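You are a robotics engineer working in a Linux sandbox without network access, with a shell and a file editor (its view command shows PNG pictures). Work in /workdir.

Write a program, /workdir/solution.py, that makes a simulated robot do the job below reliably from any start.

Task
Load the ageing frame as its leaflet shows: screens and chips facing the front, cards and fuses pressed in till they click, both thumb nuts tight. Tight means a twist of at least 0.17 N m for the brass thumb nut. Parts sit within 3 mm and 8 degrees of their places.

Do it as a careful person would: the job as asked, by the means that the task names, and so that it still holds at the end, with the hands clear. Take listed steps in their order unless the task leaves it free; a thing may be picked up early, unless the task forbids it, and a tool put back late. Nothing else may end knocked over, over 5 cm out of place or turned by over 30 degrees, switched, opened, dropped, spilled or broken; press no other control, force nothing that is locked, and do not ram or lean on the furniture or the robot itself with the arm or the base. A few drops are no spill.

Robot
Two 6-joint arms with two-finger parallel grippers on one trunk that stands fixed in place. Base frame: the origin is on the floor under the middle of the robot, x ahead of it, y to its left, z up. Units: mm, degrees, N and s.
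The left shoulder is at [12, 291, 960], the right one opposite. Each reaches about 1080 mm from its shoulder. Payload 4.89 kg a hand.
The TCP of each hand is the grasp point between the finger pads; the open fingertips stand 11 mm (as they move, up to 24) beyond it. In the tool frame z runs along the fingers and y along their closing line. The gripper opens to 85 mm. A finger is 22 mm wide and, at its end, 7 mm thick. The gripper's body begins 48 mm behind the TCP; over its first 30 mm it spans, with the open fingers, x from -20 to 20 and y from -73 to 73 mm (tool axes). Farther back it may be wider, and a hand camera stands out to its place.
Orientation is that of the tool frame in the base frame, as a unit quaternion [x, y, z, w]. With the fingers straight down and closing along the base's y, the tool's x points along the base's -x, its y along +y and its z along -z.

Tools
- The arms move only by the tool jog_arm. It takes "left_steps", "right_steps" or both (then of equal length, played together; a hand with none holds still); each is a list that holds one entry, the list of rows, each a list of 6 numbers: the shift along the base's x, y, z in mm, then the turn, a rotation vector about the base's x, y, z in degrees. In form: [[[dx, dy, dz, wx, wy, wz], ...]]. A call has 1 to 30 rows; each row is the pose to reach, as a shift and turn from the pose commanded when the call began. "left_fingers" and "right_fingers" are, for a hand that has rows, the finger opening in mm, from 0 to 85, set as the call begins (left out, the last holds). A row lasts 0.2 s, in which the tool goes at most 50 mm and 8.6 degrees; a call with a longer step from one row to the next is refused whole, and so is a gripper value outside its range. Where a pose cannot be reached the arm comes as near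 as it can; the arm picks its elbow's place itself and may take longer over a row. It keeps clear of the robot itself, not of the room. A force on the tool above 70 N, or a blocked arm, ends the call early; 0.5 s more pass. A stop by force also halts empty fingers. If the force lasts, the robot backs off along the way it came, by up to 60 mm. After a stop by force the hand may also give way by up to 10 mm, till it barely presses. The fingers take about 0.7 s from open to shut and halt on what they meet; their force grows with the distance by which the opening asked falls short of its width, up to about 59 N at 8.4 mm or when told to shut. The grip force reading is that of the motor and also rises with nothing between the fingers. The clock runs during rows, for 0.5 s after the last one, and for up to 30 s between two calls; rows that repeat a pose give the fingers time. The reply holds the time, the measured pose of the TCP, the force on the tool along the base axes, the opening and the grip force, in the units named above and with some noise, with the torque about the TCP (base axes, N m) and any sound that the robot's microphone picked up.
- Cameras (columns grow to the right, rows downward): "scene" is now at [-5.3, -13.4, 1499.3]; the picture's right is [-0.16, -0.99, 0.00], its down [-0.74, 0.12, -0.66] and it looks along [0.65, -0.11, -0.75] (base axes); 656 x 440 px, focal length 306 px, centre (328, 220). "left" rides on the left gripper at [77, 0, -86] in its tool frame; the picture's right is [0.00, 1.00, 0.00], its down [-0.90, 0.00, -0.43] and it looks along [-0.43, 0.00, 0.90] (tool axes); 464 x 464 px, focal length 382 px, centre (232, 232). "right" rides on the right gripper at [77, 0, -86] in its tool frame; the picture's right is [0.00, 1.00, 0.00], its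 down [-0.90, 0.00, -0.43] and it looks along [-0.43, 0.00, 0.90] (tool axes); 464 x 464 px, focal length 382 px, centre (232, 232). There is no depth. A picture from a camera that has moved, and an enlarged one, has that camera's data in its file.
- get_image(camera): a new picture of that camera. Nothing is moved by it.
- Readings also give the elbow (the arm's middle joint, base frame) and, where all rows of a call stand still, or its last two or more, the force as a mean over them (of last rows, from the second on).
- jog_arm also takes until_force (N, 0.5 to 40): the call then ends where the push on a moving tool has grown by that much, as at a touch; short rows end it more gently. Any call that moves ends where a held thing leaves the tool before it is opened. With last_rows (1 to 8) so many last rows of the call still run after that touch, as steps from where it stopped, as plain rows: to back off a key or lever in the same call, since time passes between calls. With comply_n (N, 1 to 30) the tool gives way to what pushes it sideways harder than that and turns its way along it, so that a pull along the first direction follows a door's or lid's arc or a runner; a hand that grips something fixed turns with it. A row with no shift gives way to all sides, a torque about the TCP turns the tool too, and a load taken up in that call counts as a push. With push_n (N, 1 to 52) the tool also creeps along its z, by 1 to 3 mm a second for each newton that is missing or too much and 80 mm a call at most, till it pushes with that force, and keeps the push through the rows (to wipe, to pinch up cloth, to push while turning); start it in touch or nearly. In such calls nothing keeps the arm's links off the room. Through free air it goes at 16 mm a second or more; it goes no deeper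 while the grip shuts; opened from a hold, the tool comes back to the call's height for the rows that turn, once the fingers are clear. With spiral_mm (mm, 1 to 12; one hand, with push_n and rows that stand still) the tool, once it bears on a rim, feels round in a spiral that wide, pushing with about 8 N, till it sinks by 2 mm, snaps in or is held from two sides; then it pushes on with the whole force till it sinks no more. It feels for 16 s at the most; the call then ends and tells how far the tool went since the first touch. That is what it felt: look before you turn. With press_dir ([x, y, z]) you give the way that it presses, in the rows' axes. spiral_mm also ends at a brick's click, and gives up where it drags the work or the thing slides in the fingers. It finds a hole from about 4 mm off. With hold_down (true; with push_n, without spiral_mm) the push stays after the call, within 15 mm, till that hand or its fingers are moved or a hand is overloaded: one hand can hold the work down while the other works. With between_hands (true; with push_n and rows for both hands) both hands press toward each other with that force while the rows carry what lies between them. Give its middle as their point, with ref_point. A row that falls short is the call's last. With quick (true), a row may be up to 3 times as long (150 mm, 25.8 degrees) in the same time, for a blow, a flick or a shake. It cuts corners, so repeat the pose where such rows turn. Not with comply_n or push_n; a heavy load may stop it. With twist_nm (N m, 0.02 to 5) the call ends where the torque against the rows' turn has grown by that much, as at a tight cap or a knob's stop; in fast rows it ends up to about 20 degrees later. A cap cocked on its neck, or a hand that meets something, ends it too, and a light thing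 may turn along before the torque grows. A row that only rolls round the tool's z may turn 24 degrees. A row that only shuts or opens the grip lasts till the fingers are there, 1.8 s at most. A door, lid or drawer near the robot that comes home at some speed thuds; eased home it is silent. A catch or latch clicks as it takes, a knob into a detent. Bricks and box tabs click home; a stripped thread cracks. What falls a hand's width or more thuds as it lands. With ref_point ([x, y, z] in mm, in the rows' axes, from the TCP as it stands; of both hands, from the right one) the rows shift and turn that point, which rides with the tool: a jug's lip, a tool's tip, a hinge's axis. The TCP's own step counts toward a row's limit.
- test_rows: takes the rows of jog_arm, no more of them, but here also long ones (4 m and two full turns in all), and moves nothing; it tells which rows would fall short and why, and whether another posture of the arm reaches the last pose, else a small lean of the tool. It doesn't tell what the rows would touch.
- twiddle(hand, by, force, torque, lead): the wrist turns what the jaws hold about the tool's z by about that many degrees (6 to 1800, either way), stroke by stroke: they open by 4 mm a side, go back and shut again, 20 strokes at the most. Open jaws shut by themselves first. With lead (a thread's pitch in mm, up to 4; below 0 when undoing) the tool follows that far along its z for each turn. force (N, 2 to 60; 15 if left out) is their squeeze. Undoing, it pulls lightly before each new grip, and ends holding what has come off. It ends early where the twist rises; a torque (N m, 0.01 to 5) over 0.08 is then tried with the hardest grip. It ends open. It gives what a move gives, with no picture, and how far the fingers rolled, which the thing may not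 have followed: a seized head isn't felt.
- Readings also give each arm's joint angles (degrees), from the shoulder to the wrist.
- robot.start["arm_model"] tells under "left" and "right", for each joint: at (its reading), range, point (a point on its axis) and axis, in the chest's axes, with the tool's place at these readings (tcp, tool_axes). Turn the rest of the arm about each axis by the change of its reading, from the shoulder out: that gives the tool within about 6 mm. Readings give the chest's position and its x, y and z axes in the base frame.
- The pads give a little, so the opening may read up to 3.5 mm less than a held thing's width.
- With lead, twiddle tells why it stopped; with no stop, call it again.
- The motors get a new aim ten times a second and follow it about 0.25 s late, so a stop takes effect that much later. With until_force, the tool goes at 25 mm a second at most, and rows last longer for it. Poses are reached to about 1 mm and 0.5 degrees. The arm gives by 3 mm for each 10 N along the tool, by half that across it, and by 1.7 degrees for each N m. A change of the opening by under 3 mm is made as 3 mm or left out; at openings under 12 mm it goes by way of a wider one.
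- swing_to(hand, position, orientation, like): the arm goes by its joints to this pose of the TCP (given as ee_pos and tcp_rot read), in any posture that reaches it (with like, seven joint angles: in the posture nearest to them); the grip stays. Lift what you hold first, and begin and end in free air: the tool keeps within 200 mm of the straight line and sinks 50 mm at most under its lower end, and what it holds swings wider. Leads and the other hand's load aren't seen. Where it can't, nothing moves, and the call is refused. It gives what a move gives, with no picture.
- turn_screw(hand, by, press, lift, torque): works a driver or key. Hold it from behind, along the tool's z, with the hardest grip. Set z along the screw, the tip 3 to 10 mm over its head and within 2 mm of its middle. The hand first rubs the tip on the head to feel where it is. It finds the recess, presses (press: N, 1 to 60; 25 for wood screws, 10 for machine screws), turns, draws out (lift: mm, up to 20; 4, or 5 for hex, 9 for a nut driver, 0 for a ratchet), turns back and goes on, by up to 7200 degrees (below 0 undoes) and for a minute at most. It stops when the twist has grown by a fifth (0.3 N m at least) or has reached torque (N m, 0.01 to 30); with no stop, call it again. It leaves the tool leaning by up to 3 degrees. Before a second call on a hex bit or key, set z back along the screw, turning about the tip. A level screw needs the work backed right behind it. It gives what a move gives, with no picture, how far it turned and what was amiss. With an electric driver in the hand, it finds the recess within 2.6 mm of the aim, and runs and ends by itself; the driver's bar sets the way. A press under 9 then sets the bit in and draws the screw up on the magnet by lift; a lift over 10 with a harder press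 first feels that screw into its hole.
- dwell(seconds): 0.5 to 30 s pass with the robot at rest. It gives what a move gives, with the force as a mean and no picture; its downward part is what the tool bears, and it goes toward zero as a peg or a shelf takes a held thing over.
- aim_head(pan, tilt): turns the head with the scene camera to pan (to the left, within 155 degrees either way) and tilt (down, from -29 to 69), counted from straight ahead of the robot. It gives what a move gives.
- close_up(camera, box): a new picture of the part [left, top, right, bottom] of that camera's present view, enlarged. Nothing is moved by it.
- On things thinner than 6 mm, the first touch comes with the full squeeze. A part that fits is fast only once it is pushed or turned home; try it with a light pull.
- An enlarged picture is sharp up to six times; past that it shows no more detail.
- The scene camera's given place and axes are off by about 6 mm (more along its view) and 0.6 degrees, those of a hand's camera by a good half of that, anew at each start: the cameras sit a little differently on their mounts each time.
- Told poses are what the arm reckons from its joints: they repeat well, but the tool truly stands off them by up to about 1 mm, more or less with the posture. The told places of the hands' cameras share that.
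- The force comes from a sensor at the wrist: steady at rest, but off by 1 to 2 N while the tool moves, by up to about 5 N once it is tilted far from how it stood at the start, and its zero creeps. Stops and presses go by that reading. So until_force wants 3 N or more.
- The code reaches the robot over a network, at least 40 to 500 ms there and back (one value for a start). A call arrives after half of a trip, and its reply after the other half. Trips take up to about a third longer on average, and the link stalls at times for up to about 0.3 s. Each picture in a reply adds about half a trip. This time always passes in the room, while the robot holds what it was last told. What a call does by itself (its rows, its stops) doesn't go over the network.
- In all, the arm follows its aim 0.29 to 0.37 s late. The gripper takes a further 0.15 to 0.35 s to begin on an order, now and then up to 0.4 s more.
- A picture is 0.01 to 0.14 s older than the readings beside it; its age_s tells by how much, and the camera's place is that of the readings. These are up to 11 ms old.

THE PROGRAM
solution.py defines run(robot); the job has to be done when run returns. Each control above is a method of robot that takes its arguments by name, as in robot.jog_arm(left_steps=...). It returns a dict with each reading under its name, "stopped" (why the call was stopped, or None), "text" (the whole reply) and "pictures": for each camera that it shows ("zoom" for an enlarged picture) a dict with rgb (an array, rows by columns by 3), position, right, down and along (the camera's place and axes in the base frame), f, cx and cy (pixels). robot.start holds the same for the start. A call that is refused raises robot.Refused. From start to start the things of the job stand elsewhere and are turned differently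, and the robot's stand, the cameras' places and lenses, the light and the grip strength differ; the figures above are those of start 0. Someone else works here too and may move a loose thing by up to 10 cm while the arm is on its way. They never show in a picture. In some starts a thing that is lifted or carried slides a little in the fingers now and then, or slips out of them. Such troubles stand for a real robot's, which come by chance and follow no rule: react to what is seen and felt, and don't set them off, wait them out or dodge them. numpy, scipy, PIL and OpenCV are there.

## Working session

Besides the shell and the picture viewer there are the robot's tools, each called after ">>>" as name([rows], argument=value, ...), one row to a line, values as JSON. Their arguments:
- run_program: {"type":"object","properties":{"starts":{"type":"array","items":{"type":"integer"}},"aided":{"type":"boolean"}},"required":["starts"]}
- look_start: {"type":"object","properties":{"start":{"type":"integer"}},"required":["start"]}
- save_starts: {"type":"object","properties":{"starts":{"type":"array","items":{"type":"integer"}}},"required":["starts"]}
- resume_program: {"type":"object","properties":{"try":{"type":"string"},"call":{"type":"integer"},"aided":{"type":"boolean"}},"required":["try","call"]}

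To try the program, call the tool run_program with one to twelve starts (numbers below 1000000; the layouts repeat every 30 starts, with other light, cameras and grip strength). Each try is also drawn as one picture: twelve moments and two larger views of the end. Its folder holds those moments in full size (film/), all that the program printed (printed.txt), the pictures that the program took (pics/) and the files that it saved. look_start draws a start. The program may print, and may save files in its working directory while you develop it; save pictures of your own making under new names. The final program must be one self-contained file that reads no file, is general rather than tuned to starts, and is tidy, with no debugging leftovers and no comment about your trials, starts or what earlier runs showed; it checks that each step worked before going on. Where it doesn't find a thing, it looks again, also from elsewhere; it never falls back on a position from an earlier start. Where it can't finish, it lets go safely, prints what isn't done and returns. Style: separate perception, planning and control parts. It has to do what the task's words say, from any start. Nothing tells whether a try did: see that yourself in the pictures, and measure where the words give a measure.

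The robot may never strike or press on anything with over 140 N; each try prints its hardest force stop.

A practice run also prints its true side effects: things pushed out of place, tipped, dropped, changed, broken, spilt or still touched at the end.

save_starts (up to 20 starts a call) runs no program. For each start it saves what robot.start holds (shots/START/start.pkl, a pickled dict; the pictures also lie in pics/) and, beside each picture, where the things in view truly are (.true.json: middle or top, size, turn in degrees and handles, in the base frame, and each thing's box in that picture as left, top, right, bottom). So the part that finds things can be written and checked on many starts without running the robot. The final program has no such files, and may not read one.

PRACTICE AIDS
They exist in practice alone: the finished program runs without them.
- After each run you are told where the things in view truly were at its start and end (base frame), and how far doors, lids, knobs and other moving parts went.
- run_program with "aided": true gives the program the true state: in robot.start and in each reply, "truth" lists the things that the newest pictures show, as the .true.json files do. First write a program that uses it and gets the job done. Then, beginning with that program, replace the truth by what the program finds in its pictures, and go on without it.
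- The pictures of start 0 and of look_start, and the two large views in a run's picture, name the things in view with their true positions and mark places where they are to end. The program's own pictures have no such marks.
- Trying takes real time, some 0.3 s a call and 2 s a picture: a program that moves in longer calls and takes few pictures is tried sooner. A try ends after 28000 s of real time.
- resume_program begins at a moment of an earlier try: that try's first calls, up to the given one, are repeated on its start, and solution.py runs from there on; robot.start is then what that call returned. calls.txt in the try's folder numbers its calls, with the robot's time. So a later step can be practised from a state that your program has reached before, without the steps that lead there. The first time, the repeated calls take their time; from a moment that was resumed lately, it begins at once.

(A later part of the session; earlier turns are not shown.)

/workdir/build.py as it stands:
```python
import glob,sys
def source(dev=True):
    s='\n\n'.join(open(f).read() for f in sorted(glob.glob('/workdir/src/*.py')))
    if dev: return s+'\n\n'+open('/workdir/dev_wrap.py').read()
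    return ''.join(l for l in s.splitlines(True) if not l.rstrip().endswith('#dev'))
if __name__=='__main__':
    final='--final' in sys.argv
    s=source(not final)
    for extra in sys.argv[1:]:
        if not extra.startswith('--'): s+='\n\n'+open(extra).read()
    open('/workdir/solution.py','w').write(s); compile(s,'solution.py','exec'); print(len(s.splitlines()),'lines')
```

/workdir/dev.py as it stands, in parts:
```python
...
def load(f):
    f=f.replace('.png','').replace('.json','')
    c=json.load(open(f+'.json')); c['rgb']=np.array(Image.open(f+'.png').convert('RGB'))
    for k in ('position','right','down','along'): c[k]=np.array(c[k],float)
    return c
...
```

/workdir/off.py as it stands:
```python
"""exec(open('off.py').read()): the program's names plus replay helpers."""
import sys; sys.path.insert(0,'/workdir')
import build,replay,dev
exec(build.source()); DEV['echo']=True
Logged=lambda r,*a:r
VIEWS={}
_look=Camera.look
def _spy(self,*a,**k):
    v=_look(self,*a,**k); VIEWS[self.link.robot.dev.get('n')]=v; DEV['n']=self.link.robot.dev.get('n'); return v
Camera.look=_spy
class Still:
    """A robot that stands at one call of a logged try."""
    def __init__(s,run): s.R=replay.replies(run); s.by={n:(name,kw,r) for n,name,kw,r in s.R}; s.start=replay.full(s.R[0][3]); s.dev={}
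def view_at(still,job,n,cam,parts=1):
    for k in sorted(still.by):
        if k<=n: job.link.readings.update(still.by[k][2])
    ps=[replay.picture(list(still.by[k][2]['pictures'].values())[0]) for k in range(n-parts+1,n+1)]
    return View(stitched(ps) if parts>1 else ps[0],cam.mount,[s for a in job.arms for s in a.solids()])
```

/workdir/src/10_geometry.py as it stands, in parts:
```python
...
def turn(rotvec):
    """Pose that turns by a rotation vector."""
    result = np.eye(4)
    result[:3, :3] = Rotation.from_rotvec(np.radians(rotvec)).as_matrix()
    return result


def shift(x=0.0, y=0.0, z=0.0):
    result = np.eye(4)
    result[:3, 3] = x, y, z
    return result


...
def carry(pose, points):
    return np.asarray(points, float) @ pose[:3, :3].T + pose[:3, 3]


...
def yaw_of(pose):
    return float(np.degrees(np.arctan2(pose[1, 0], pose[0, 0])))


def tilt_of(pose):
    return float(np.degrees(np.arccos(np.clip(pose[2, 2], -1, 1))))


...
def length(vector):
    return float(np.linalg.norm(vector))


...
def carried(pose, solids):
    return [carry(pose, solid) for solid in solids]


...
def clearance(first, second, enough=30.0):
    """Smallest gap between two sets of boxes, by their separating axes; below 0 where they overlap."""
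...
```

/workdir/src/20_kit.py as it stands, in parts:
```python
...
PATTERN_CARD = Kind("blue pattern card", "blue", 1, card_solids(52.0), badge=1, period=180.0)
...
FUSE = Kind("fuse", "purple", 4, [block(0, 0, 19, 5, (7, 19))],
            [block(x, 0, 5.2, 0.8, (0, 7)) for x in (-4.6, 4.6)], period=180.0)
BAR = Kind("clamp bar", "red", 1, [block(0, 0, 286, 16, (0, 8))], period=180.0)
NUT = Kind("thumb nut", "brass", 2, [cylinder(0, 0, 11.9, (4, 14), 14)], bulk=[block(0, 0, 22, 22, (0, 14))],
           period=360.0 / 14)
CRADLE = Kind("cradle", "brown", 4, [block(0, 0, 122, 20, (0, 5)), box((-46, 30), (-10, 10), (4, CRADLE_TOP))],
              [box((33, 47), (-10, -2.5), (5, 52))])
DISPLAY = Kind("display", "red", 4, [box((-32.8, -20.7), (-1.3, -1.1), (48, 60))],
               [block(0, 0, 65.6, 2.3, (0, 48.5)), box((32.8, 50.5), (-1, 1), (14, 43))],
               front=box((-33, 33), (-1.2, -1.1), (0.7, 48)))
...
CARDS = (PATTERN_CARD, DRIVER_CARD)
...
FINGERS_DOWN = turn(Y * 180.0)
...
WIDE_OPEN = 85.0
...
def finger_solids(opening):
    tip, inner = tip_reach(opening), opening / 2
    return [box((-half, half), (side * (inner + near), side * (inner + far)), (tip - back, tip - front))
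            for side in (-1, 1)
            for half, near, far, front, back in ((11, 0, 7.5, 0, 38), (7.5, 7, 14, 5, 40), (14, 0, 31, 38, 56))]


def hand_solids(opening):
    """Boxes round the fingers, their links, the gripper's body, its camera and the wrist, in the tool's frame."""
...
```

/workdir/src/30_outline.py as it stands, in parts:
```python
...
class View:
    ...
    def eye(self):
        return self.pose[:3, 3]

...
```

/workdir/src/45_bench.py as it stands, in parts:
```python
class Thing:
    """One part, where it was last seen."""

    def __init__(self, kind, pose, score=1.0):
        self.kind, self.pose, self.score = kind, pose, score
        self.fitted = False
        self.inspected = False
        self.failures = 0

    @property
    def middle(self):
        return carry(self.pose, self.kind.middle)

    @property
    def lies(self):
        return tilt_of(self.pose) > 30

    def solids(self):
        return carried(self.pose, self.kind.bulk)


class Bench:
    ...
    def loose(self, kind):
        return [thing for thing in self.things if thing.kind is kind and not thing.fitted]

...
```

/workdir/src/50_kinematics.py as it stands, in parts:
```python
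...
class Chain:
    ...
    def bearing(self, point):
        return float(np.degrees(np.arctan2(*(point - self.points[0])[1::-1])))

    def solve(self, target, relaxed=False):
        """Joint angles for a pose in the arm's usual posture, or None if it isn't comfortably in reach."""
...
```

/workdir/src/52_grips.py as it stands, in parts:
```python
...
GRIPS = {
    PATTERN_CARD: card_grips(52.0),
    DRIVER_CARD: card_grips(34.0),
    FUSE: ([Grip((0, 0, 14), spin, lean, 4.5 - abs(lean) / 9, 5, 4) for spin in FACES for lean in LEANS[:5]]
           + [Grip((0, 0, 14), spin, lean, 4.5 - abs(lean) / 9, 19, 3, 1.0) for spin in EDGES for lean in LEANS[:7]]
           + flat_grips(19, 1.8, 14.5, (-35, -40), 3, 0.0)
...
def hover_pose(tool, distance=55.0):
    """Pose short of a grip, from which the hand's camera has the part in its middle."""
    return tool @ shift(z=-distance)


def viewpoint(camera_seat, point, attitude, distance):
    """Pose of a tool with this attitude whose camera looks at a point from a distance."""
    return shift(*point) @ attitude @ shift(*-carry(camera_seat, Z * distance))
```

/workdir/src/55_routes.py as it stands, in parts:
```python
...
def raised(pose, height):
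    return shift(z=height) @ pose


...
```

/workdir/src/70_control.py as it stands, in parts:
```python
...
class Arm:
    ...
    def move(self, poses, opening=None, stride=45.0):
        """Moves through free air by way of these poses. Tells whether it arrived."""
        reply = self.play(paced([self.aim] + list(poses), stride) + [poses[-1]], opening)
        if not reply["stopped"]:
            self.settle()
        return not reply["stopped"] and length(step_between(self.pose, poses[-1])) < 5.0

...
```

```bash
cd /workdir; cat > src/57_planner.py <<'EOF'
class Move:
    """One part's trip in one hand: to its seat, or, where seat is None, to a rest on the way."""

    def __init__(self, thing, arm, grip, target, seat, cost):
        self.thing, self.arm, self.grip, self.target, self.seat, self.cost = thing, arm, grip, target, seat, cost


class Planner:
    """Chooses the arm, the grip and the rests for a part. Of the arms it needs only their kinematic chains."""

    RELAY_COST, SECOND_ARM_COST, FAILURE_COST = 6.0, 4.0, 4.0

    def __init__(self, bench, arms):
        self.bench, self.arms = bench, arms

    def holding_cost(self, arm, grip, pose, obstacles):
        """How awkward it is to hold a part at a pose with a grip; infinite where it is out of reach or too tight."""
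        tool = pose @ grip.pose
        lean = 180.0 - tilt_of(tool)
        if lean > 62 or abs(tool[2, 1]) > 0.6:
            return np.inf
        hand = hand_solids(grip.opening)
        if clearance(carried(tool, finger_solids(grip.width) + hand), obstacles, 1.0) < 0.3:
            return np.inf
        way = [solid for height in (3, 15, 35) for solid in carried(over(tool, height), hand)]
        gap = clearance(way, obstacles, 3.0)
        joints = arm.chain.solve(tool) if gap > 0.5 else None
        if joints is None or arm.chain.solve(raised(tool, 35), relaxed=True) is None:
            return np.inf
        if clearance(arm.chain.solids(joints), obstacles, 5.0) < 5.0:
            return np.inf
        camera_low = max(-tool[2, 0], 0.0)
        return lean / 12 + 3 * camera_low + (3.0 - gap) + max(0.0, 25 - joints[2]) / 12 + abs(joints[5]) / 400

    def holds(self, thing):
        """Each arm with each grip, and what that choice costs by itself."""
        return [(arm, grip, grip.cost + k * self.SECOND_ARM_COST + self.FAILURE_COST * thing.failed.count(grip))
                for k, arm in enumerate(self.arms) for grip in GRIPS[thing.kind]]

    def direct_move(self, things, seat):
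        """The cheapest way to bring one of these parts to a seat in one go, or None."""
        best, least = None, np.inf
        for thing in things:
            obstacles = self.bench.obstacles([thing], unknown=True)
            for arm, grip, cost in self.holds(thing):
                cost += len(thing.failed)
                if cost + (180.0 - tilt_of(thing.pose @ grip.pose)) / 12 >= least:
                    continue
                cost += self.holding_cost(arm, grip, thing.pose, obstacles)
                for target in seat.poses(self.bench.frame) if cost < least else ():
                    total = cost + self.holding_cost(arm, grip, target, obstacles)
                    if total < least:
                        best, least = Move(thing, arm, grip, target, seat, total), total
        return best

    def rests(self, thing):
        """Poses in which a part can be put down, to be taken again another way."""
        bench, kind = self.bench, thing.kind
        poses = [pose for _, pose in bench.holders if kind in CARDS and _ in (kind, PATTERN_CARD)]
        if kind is FUSE:
            lying = shift(z=2.5) @ turn(X * 90.0) @ shift(*-kind.middle)
            poses += [bench.frame @ shift(x, -45) @ turn(Z * yaw) @ lying for x in (-60, 0, 60) for yaw in (0, 45, -45)]
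        if kind in (CRADLE, BAR, NUT):
            poses += [bench.ground @ shift(x, y) @ turn(Z * yaw)
                      for x, y in ((0, -140), (-90, -140), (90, -140), (-210, 70), (-210, 130), (0, 145))
                      for yaw in (0, 90, 180, -90)]
        others = [solid for other in bench.things if other is not thing for solid in other.solids()]
        fixed = bench.obstacles([thing], unknown=True)
        return [pose for pose in poses if clearance(carried(pose, kind.bulk), others, 5.0) >= 5.0
                and (kind in CARDS or clearance(carried(raised(pose, 1.0), kind.bulk), fixed, 1.0) > 0.5)]

    def relayed_move(self, thing, seat):
        """The first move of the cheapest way to a seat by one or two rests, or None."""
        obstacles, holds = self.bench.obstacles([thing], unknown=True), self.holds(thing)
        seats = seat.poses(self.bench.frame)
        poses = [thing.pose] + self.rests(thing) + seats
        costs = np.array([[self.holding_cost(arm, grip, pose, obstacles) for arm, grip, _ in holds] for pose in poses])
        legs = costs[:, None] + costs[None] + [cost for _, _, cost in holds]
        to_go = legs.min(2)[:, -len(seats):].min(1)
        to_go = np.minimum(to_go, (legs.min(2) + to_go + self.RELAY_COST).min(1))
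        totals = (legs[0] + to_go[:, None] + self.RELAY_COST + len(thing.failed))[1:-len(seats)]
        if not totals.size or totals.min() == np.inf:
            return None
        rest, hold = np.unravel_index(totals.argmin(), totals.shape)
        return Move(thing, *holds[hold][:2], poses[1 + rest], None, totals.min())

    def plan(self, seat):
        """The next move toward filling a seat, or None."""
        things = self.bench.loose(seat.kind)
        best = self.direct_move(things, seat)
        if best is None or best.cost > 2 * self.RELAY_COST + 4:
            moves = [best] + [self.relayed_move(thing, seat) for thing in things]
            best = min((move for move in moves if move), key=lambda move: move.cost, default=None)
        return best

    def is_free(self, arm, pose, opening):
        """Whether a hand can stand at a pose with room to spare."""
        joints = arm.chain.solve(pose, relaxed=True)
        return joints is not None and clearance(carried(pose, hand_solids(opening)) + arm.chain.solids(joints),
                                                self.bench.obstacles(unknown=True), 8.0) >= 8.0

    def sighting(self, arm, tool, kind):
        """Pose near a grip, and opening, from which the hand's camera sees the part well."""
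        back = 190 if kind is BAR else 55
        aside = shift(*carry(self.bench.frame, -45 * Y) - self.bench.frame[:3, 3]) if kind is DISPLAY else np.eye(4)
        for distance, rise in ((back, 0), (back, 20), (55, 20), (45, 40), (20, 60), (0, 60), (0, 90)):
            pose = aside @ raised(hover_pose(tool, distance), rise)
            if self.is_free(arm, pose, WIDE_OPEN):
                return pose, WIDE_OPEN
        return over(tool, 35), None

    def lookouts(self, point, distance, camera_seats):
        """Arms and poses from which a hand's camera looks at a point, the most upright first."""
        for lean, arm, spin in itertools.product((0, 15, 30), self.arms, (0, 90, -90, 180)):
            outward = np.radians(arm.chain.bearing(point))
            attitude = (turn(np.array([np.sin(outward), -np.cos(outward), 0]) * lean)
                        @ turn(Z * (yaw_of(self.bench.frame) + spin)) @ FINGERS_DOWN)
            pose = viewpoint(camera_seats[arm], point, attitude, distance)
            if self.is_free(arm, pose, WIDE_OPEN):
                yield arm, pose
EOF
cat >> src/52_grips.py <<'EOF'


def over(tool, height):
    """Pose from which the open fingers come down on a grip: above it, in the plane of the pads."""
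    upward = Z - tool[:3, 1] * tool[2, 1]
    return shift(*upward * height / length(upward)) @ tool
EOF
python3 - <<'EOF'
p='/workdir/src/45_bench.py'; s=open(p).read()
s=s.replace('''        self.inspected = False
        self.failures = 0
''','''        self.views = []
        self.failed = []
''').replace('"""One part, where it was last seen."""','"""One part, where it was last seen. views are close pictures of it there; failed lists grips that went wrong."""')
open(p,'w').write(s)
EOF
cat > tmp/p1.py <<'EOF'
exec(open('/workdir/off.py').read())
import pickle,json,glob,time
st=pickle.load(open('shots/0/start.pkl','rb'))
print(glob.glob('shots/0/*'),glob.glob('shots/0/pics/*'))
T=json.load(open(glob.glob('shots/0/pics/*scene*.true.json')[0]))
print(type(T)); 
for t in (T if isinstance(T,list) else T.get('things',T)): print(t)
EOF
python3 tmp/p1.py | cut -c1-330 | head -40
```

```text
['shots/0/start.pkl', 'shots/0/pics'] ['shots/0/pics/000_scene.png', 'shots/0/pics/000_left.json', 'shots/0/pics/000_left.png', 'shots/0/pics/000_scene.json', 'shots/0/pics/000_scene.true.json', 'shots/0/pics/000_right.true.json', 'shots/0/pics/000_right.png', 'shots/0/pics/000_left.true.json', 'shots/0/pics/000_right.json']
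<class 'dict'>
{'name': 'brown module cradle', 'centre': [517.0, -243.0, 766.0], 'size': [122.0, 20.0, 52.0], 'yaw': 160.0, 'tilt': 0, 'foot_top_z': [740.0, 792.0], 'box': [364, 232, 375, 266]}
{'name': 'burn-in display', 'centre': [423.0, -120.0, 774.0], 'size': [84.0, 60.0, 2.0], 'yaw': -45.0, 'tilt': 90, 'foot_top_z': [744.0, 804.0], 'box': [327, 262, 345, 290]}
{'name': 'brown module cradle', 'centre': [563.0, 57.0, 766.0], 'size': [122.0, 20.0, 52.0], 'yaw': -47.0, 'tilt': 0, 'foot_top_z': [740.0, 792.0], 'box': [253, 230, 286, 264]}
{'name': 'burn-in display', 'centre': [447.0, -96.0, 774.0], 'size': [84.0, 60.0, 2.0], 'yaw': -45.0, 'tilt': 90, 'foot_top_z': [744.0, 804.0], 'box': [317, 256, 335, 284]}
{'name': 'brown module cradle', 'centre': [671.0, 185.0, 766.0], 'size': [122.0, 20.0, 52.0], 'yaw': 90.0, 'tilt': 0, 'foot_top_z': [740.0, 792.0], 'box': [208, 216, 248, 233]}
{'name': 'burn-in display', 'centre': [471.0, -72.0, 774.0], 'size': [84.0, 60.0, 2.0], 'yaw': -45.0, 'tilt': 90, 'foot_top_z': [744.0, 804.0], 'box': [307, 250, 325, 277]}
{'name': 'brown module cradle', 'centre': [643.0, 98.0, 766.0], 'size': [122.0, 20.0, 52.0], 'yaw': -47.0, 'tilt': 0, 'foot_top_z': [740.0, 792.0], 'box': [239, 212, 272, 245]}
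{'name': 'burn-in display', 'centre': [495.0, -48.0, 774.0], 'size': [84.0, 60.0, 2.0], 'yaw': -45.0, 'tilt': 90, 'foot_top_z': [744.0, 804.0], 'box': [297, 244, 316, 271]}
{'name': 'red clamp bar', 'centre': [767.0, -87.0, 744.0], 'size': [286.0, 16.0, 8.0], 'yaw': -46.0, 'tilt': 0, 'foot_top_z': [740.0, 748.0], 'box': [280, 174, 334, 223]}
{'name': 'purple blade fuse', 'centre': [693.0, -394.0, 743.0], 'size': [19.0, 5.0, 19.0], 'yaw': 154.0, 'tilt': 90, 'foot_top_z': [740.0, 745.0]}
{'name': 'green driver card', 'centre': [848.0, -323.0, 766.0], 'size': [34.0, 8.0, 44.0], 'yaw': -45.0, 'tilt': 3, 'foot_top_z': [744.0, 788.0], 'box': [365, 164, 372, 176]}
{'name': 'purple blade fuse', 'centre': [779.0, -467.0, 743.0], 'size': [19.0, 5.0, 19.0], 'yaw': -172.0, 'tilt': 90, 'foot_top_z': [740.0, 745.0]}
{'name': 'green driver card', 'centre': [872.0, -299.0, 766.0], 'size': [34.0, 8.0, 44.0], 'yaw': -45.0, 'tilt': 3, 'foot_top_z': [744.0, 788.0], 'box': [358, 161, 365, 172]}
{'name': 'purple blade fuse', 'centre': [757.0, -383.0, 747.0], 'size': [19.0, 5.0, 19.0], 'yaw': -42.0, 'tilt': 90, 'foot_top_z': [744.0, 749.0]}
{'name': 'green driver card', 'centre': [920.0, -251.0, 766.0], 'size': [34.0, 8.0, 44.0], 'yaw': -45.0, 'tilt': 3, 'foot_top_z': [744.0, 788.0], 'box': [343, 154, 349, 166]}
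{'name': 'purple blade fuse', 'centre': [800.0, -353.0, 755.0], 'size': [19.0, 5.0, 19.0], 'yaw': -45.0, 'tilt': 0, 'foot_top_z': [745.0, 764.0]}
```

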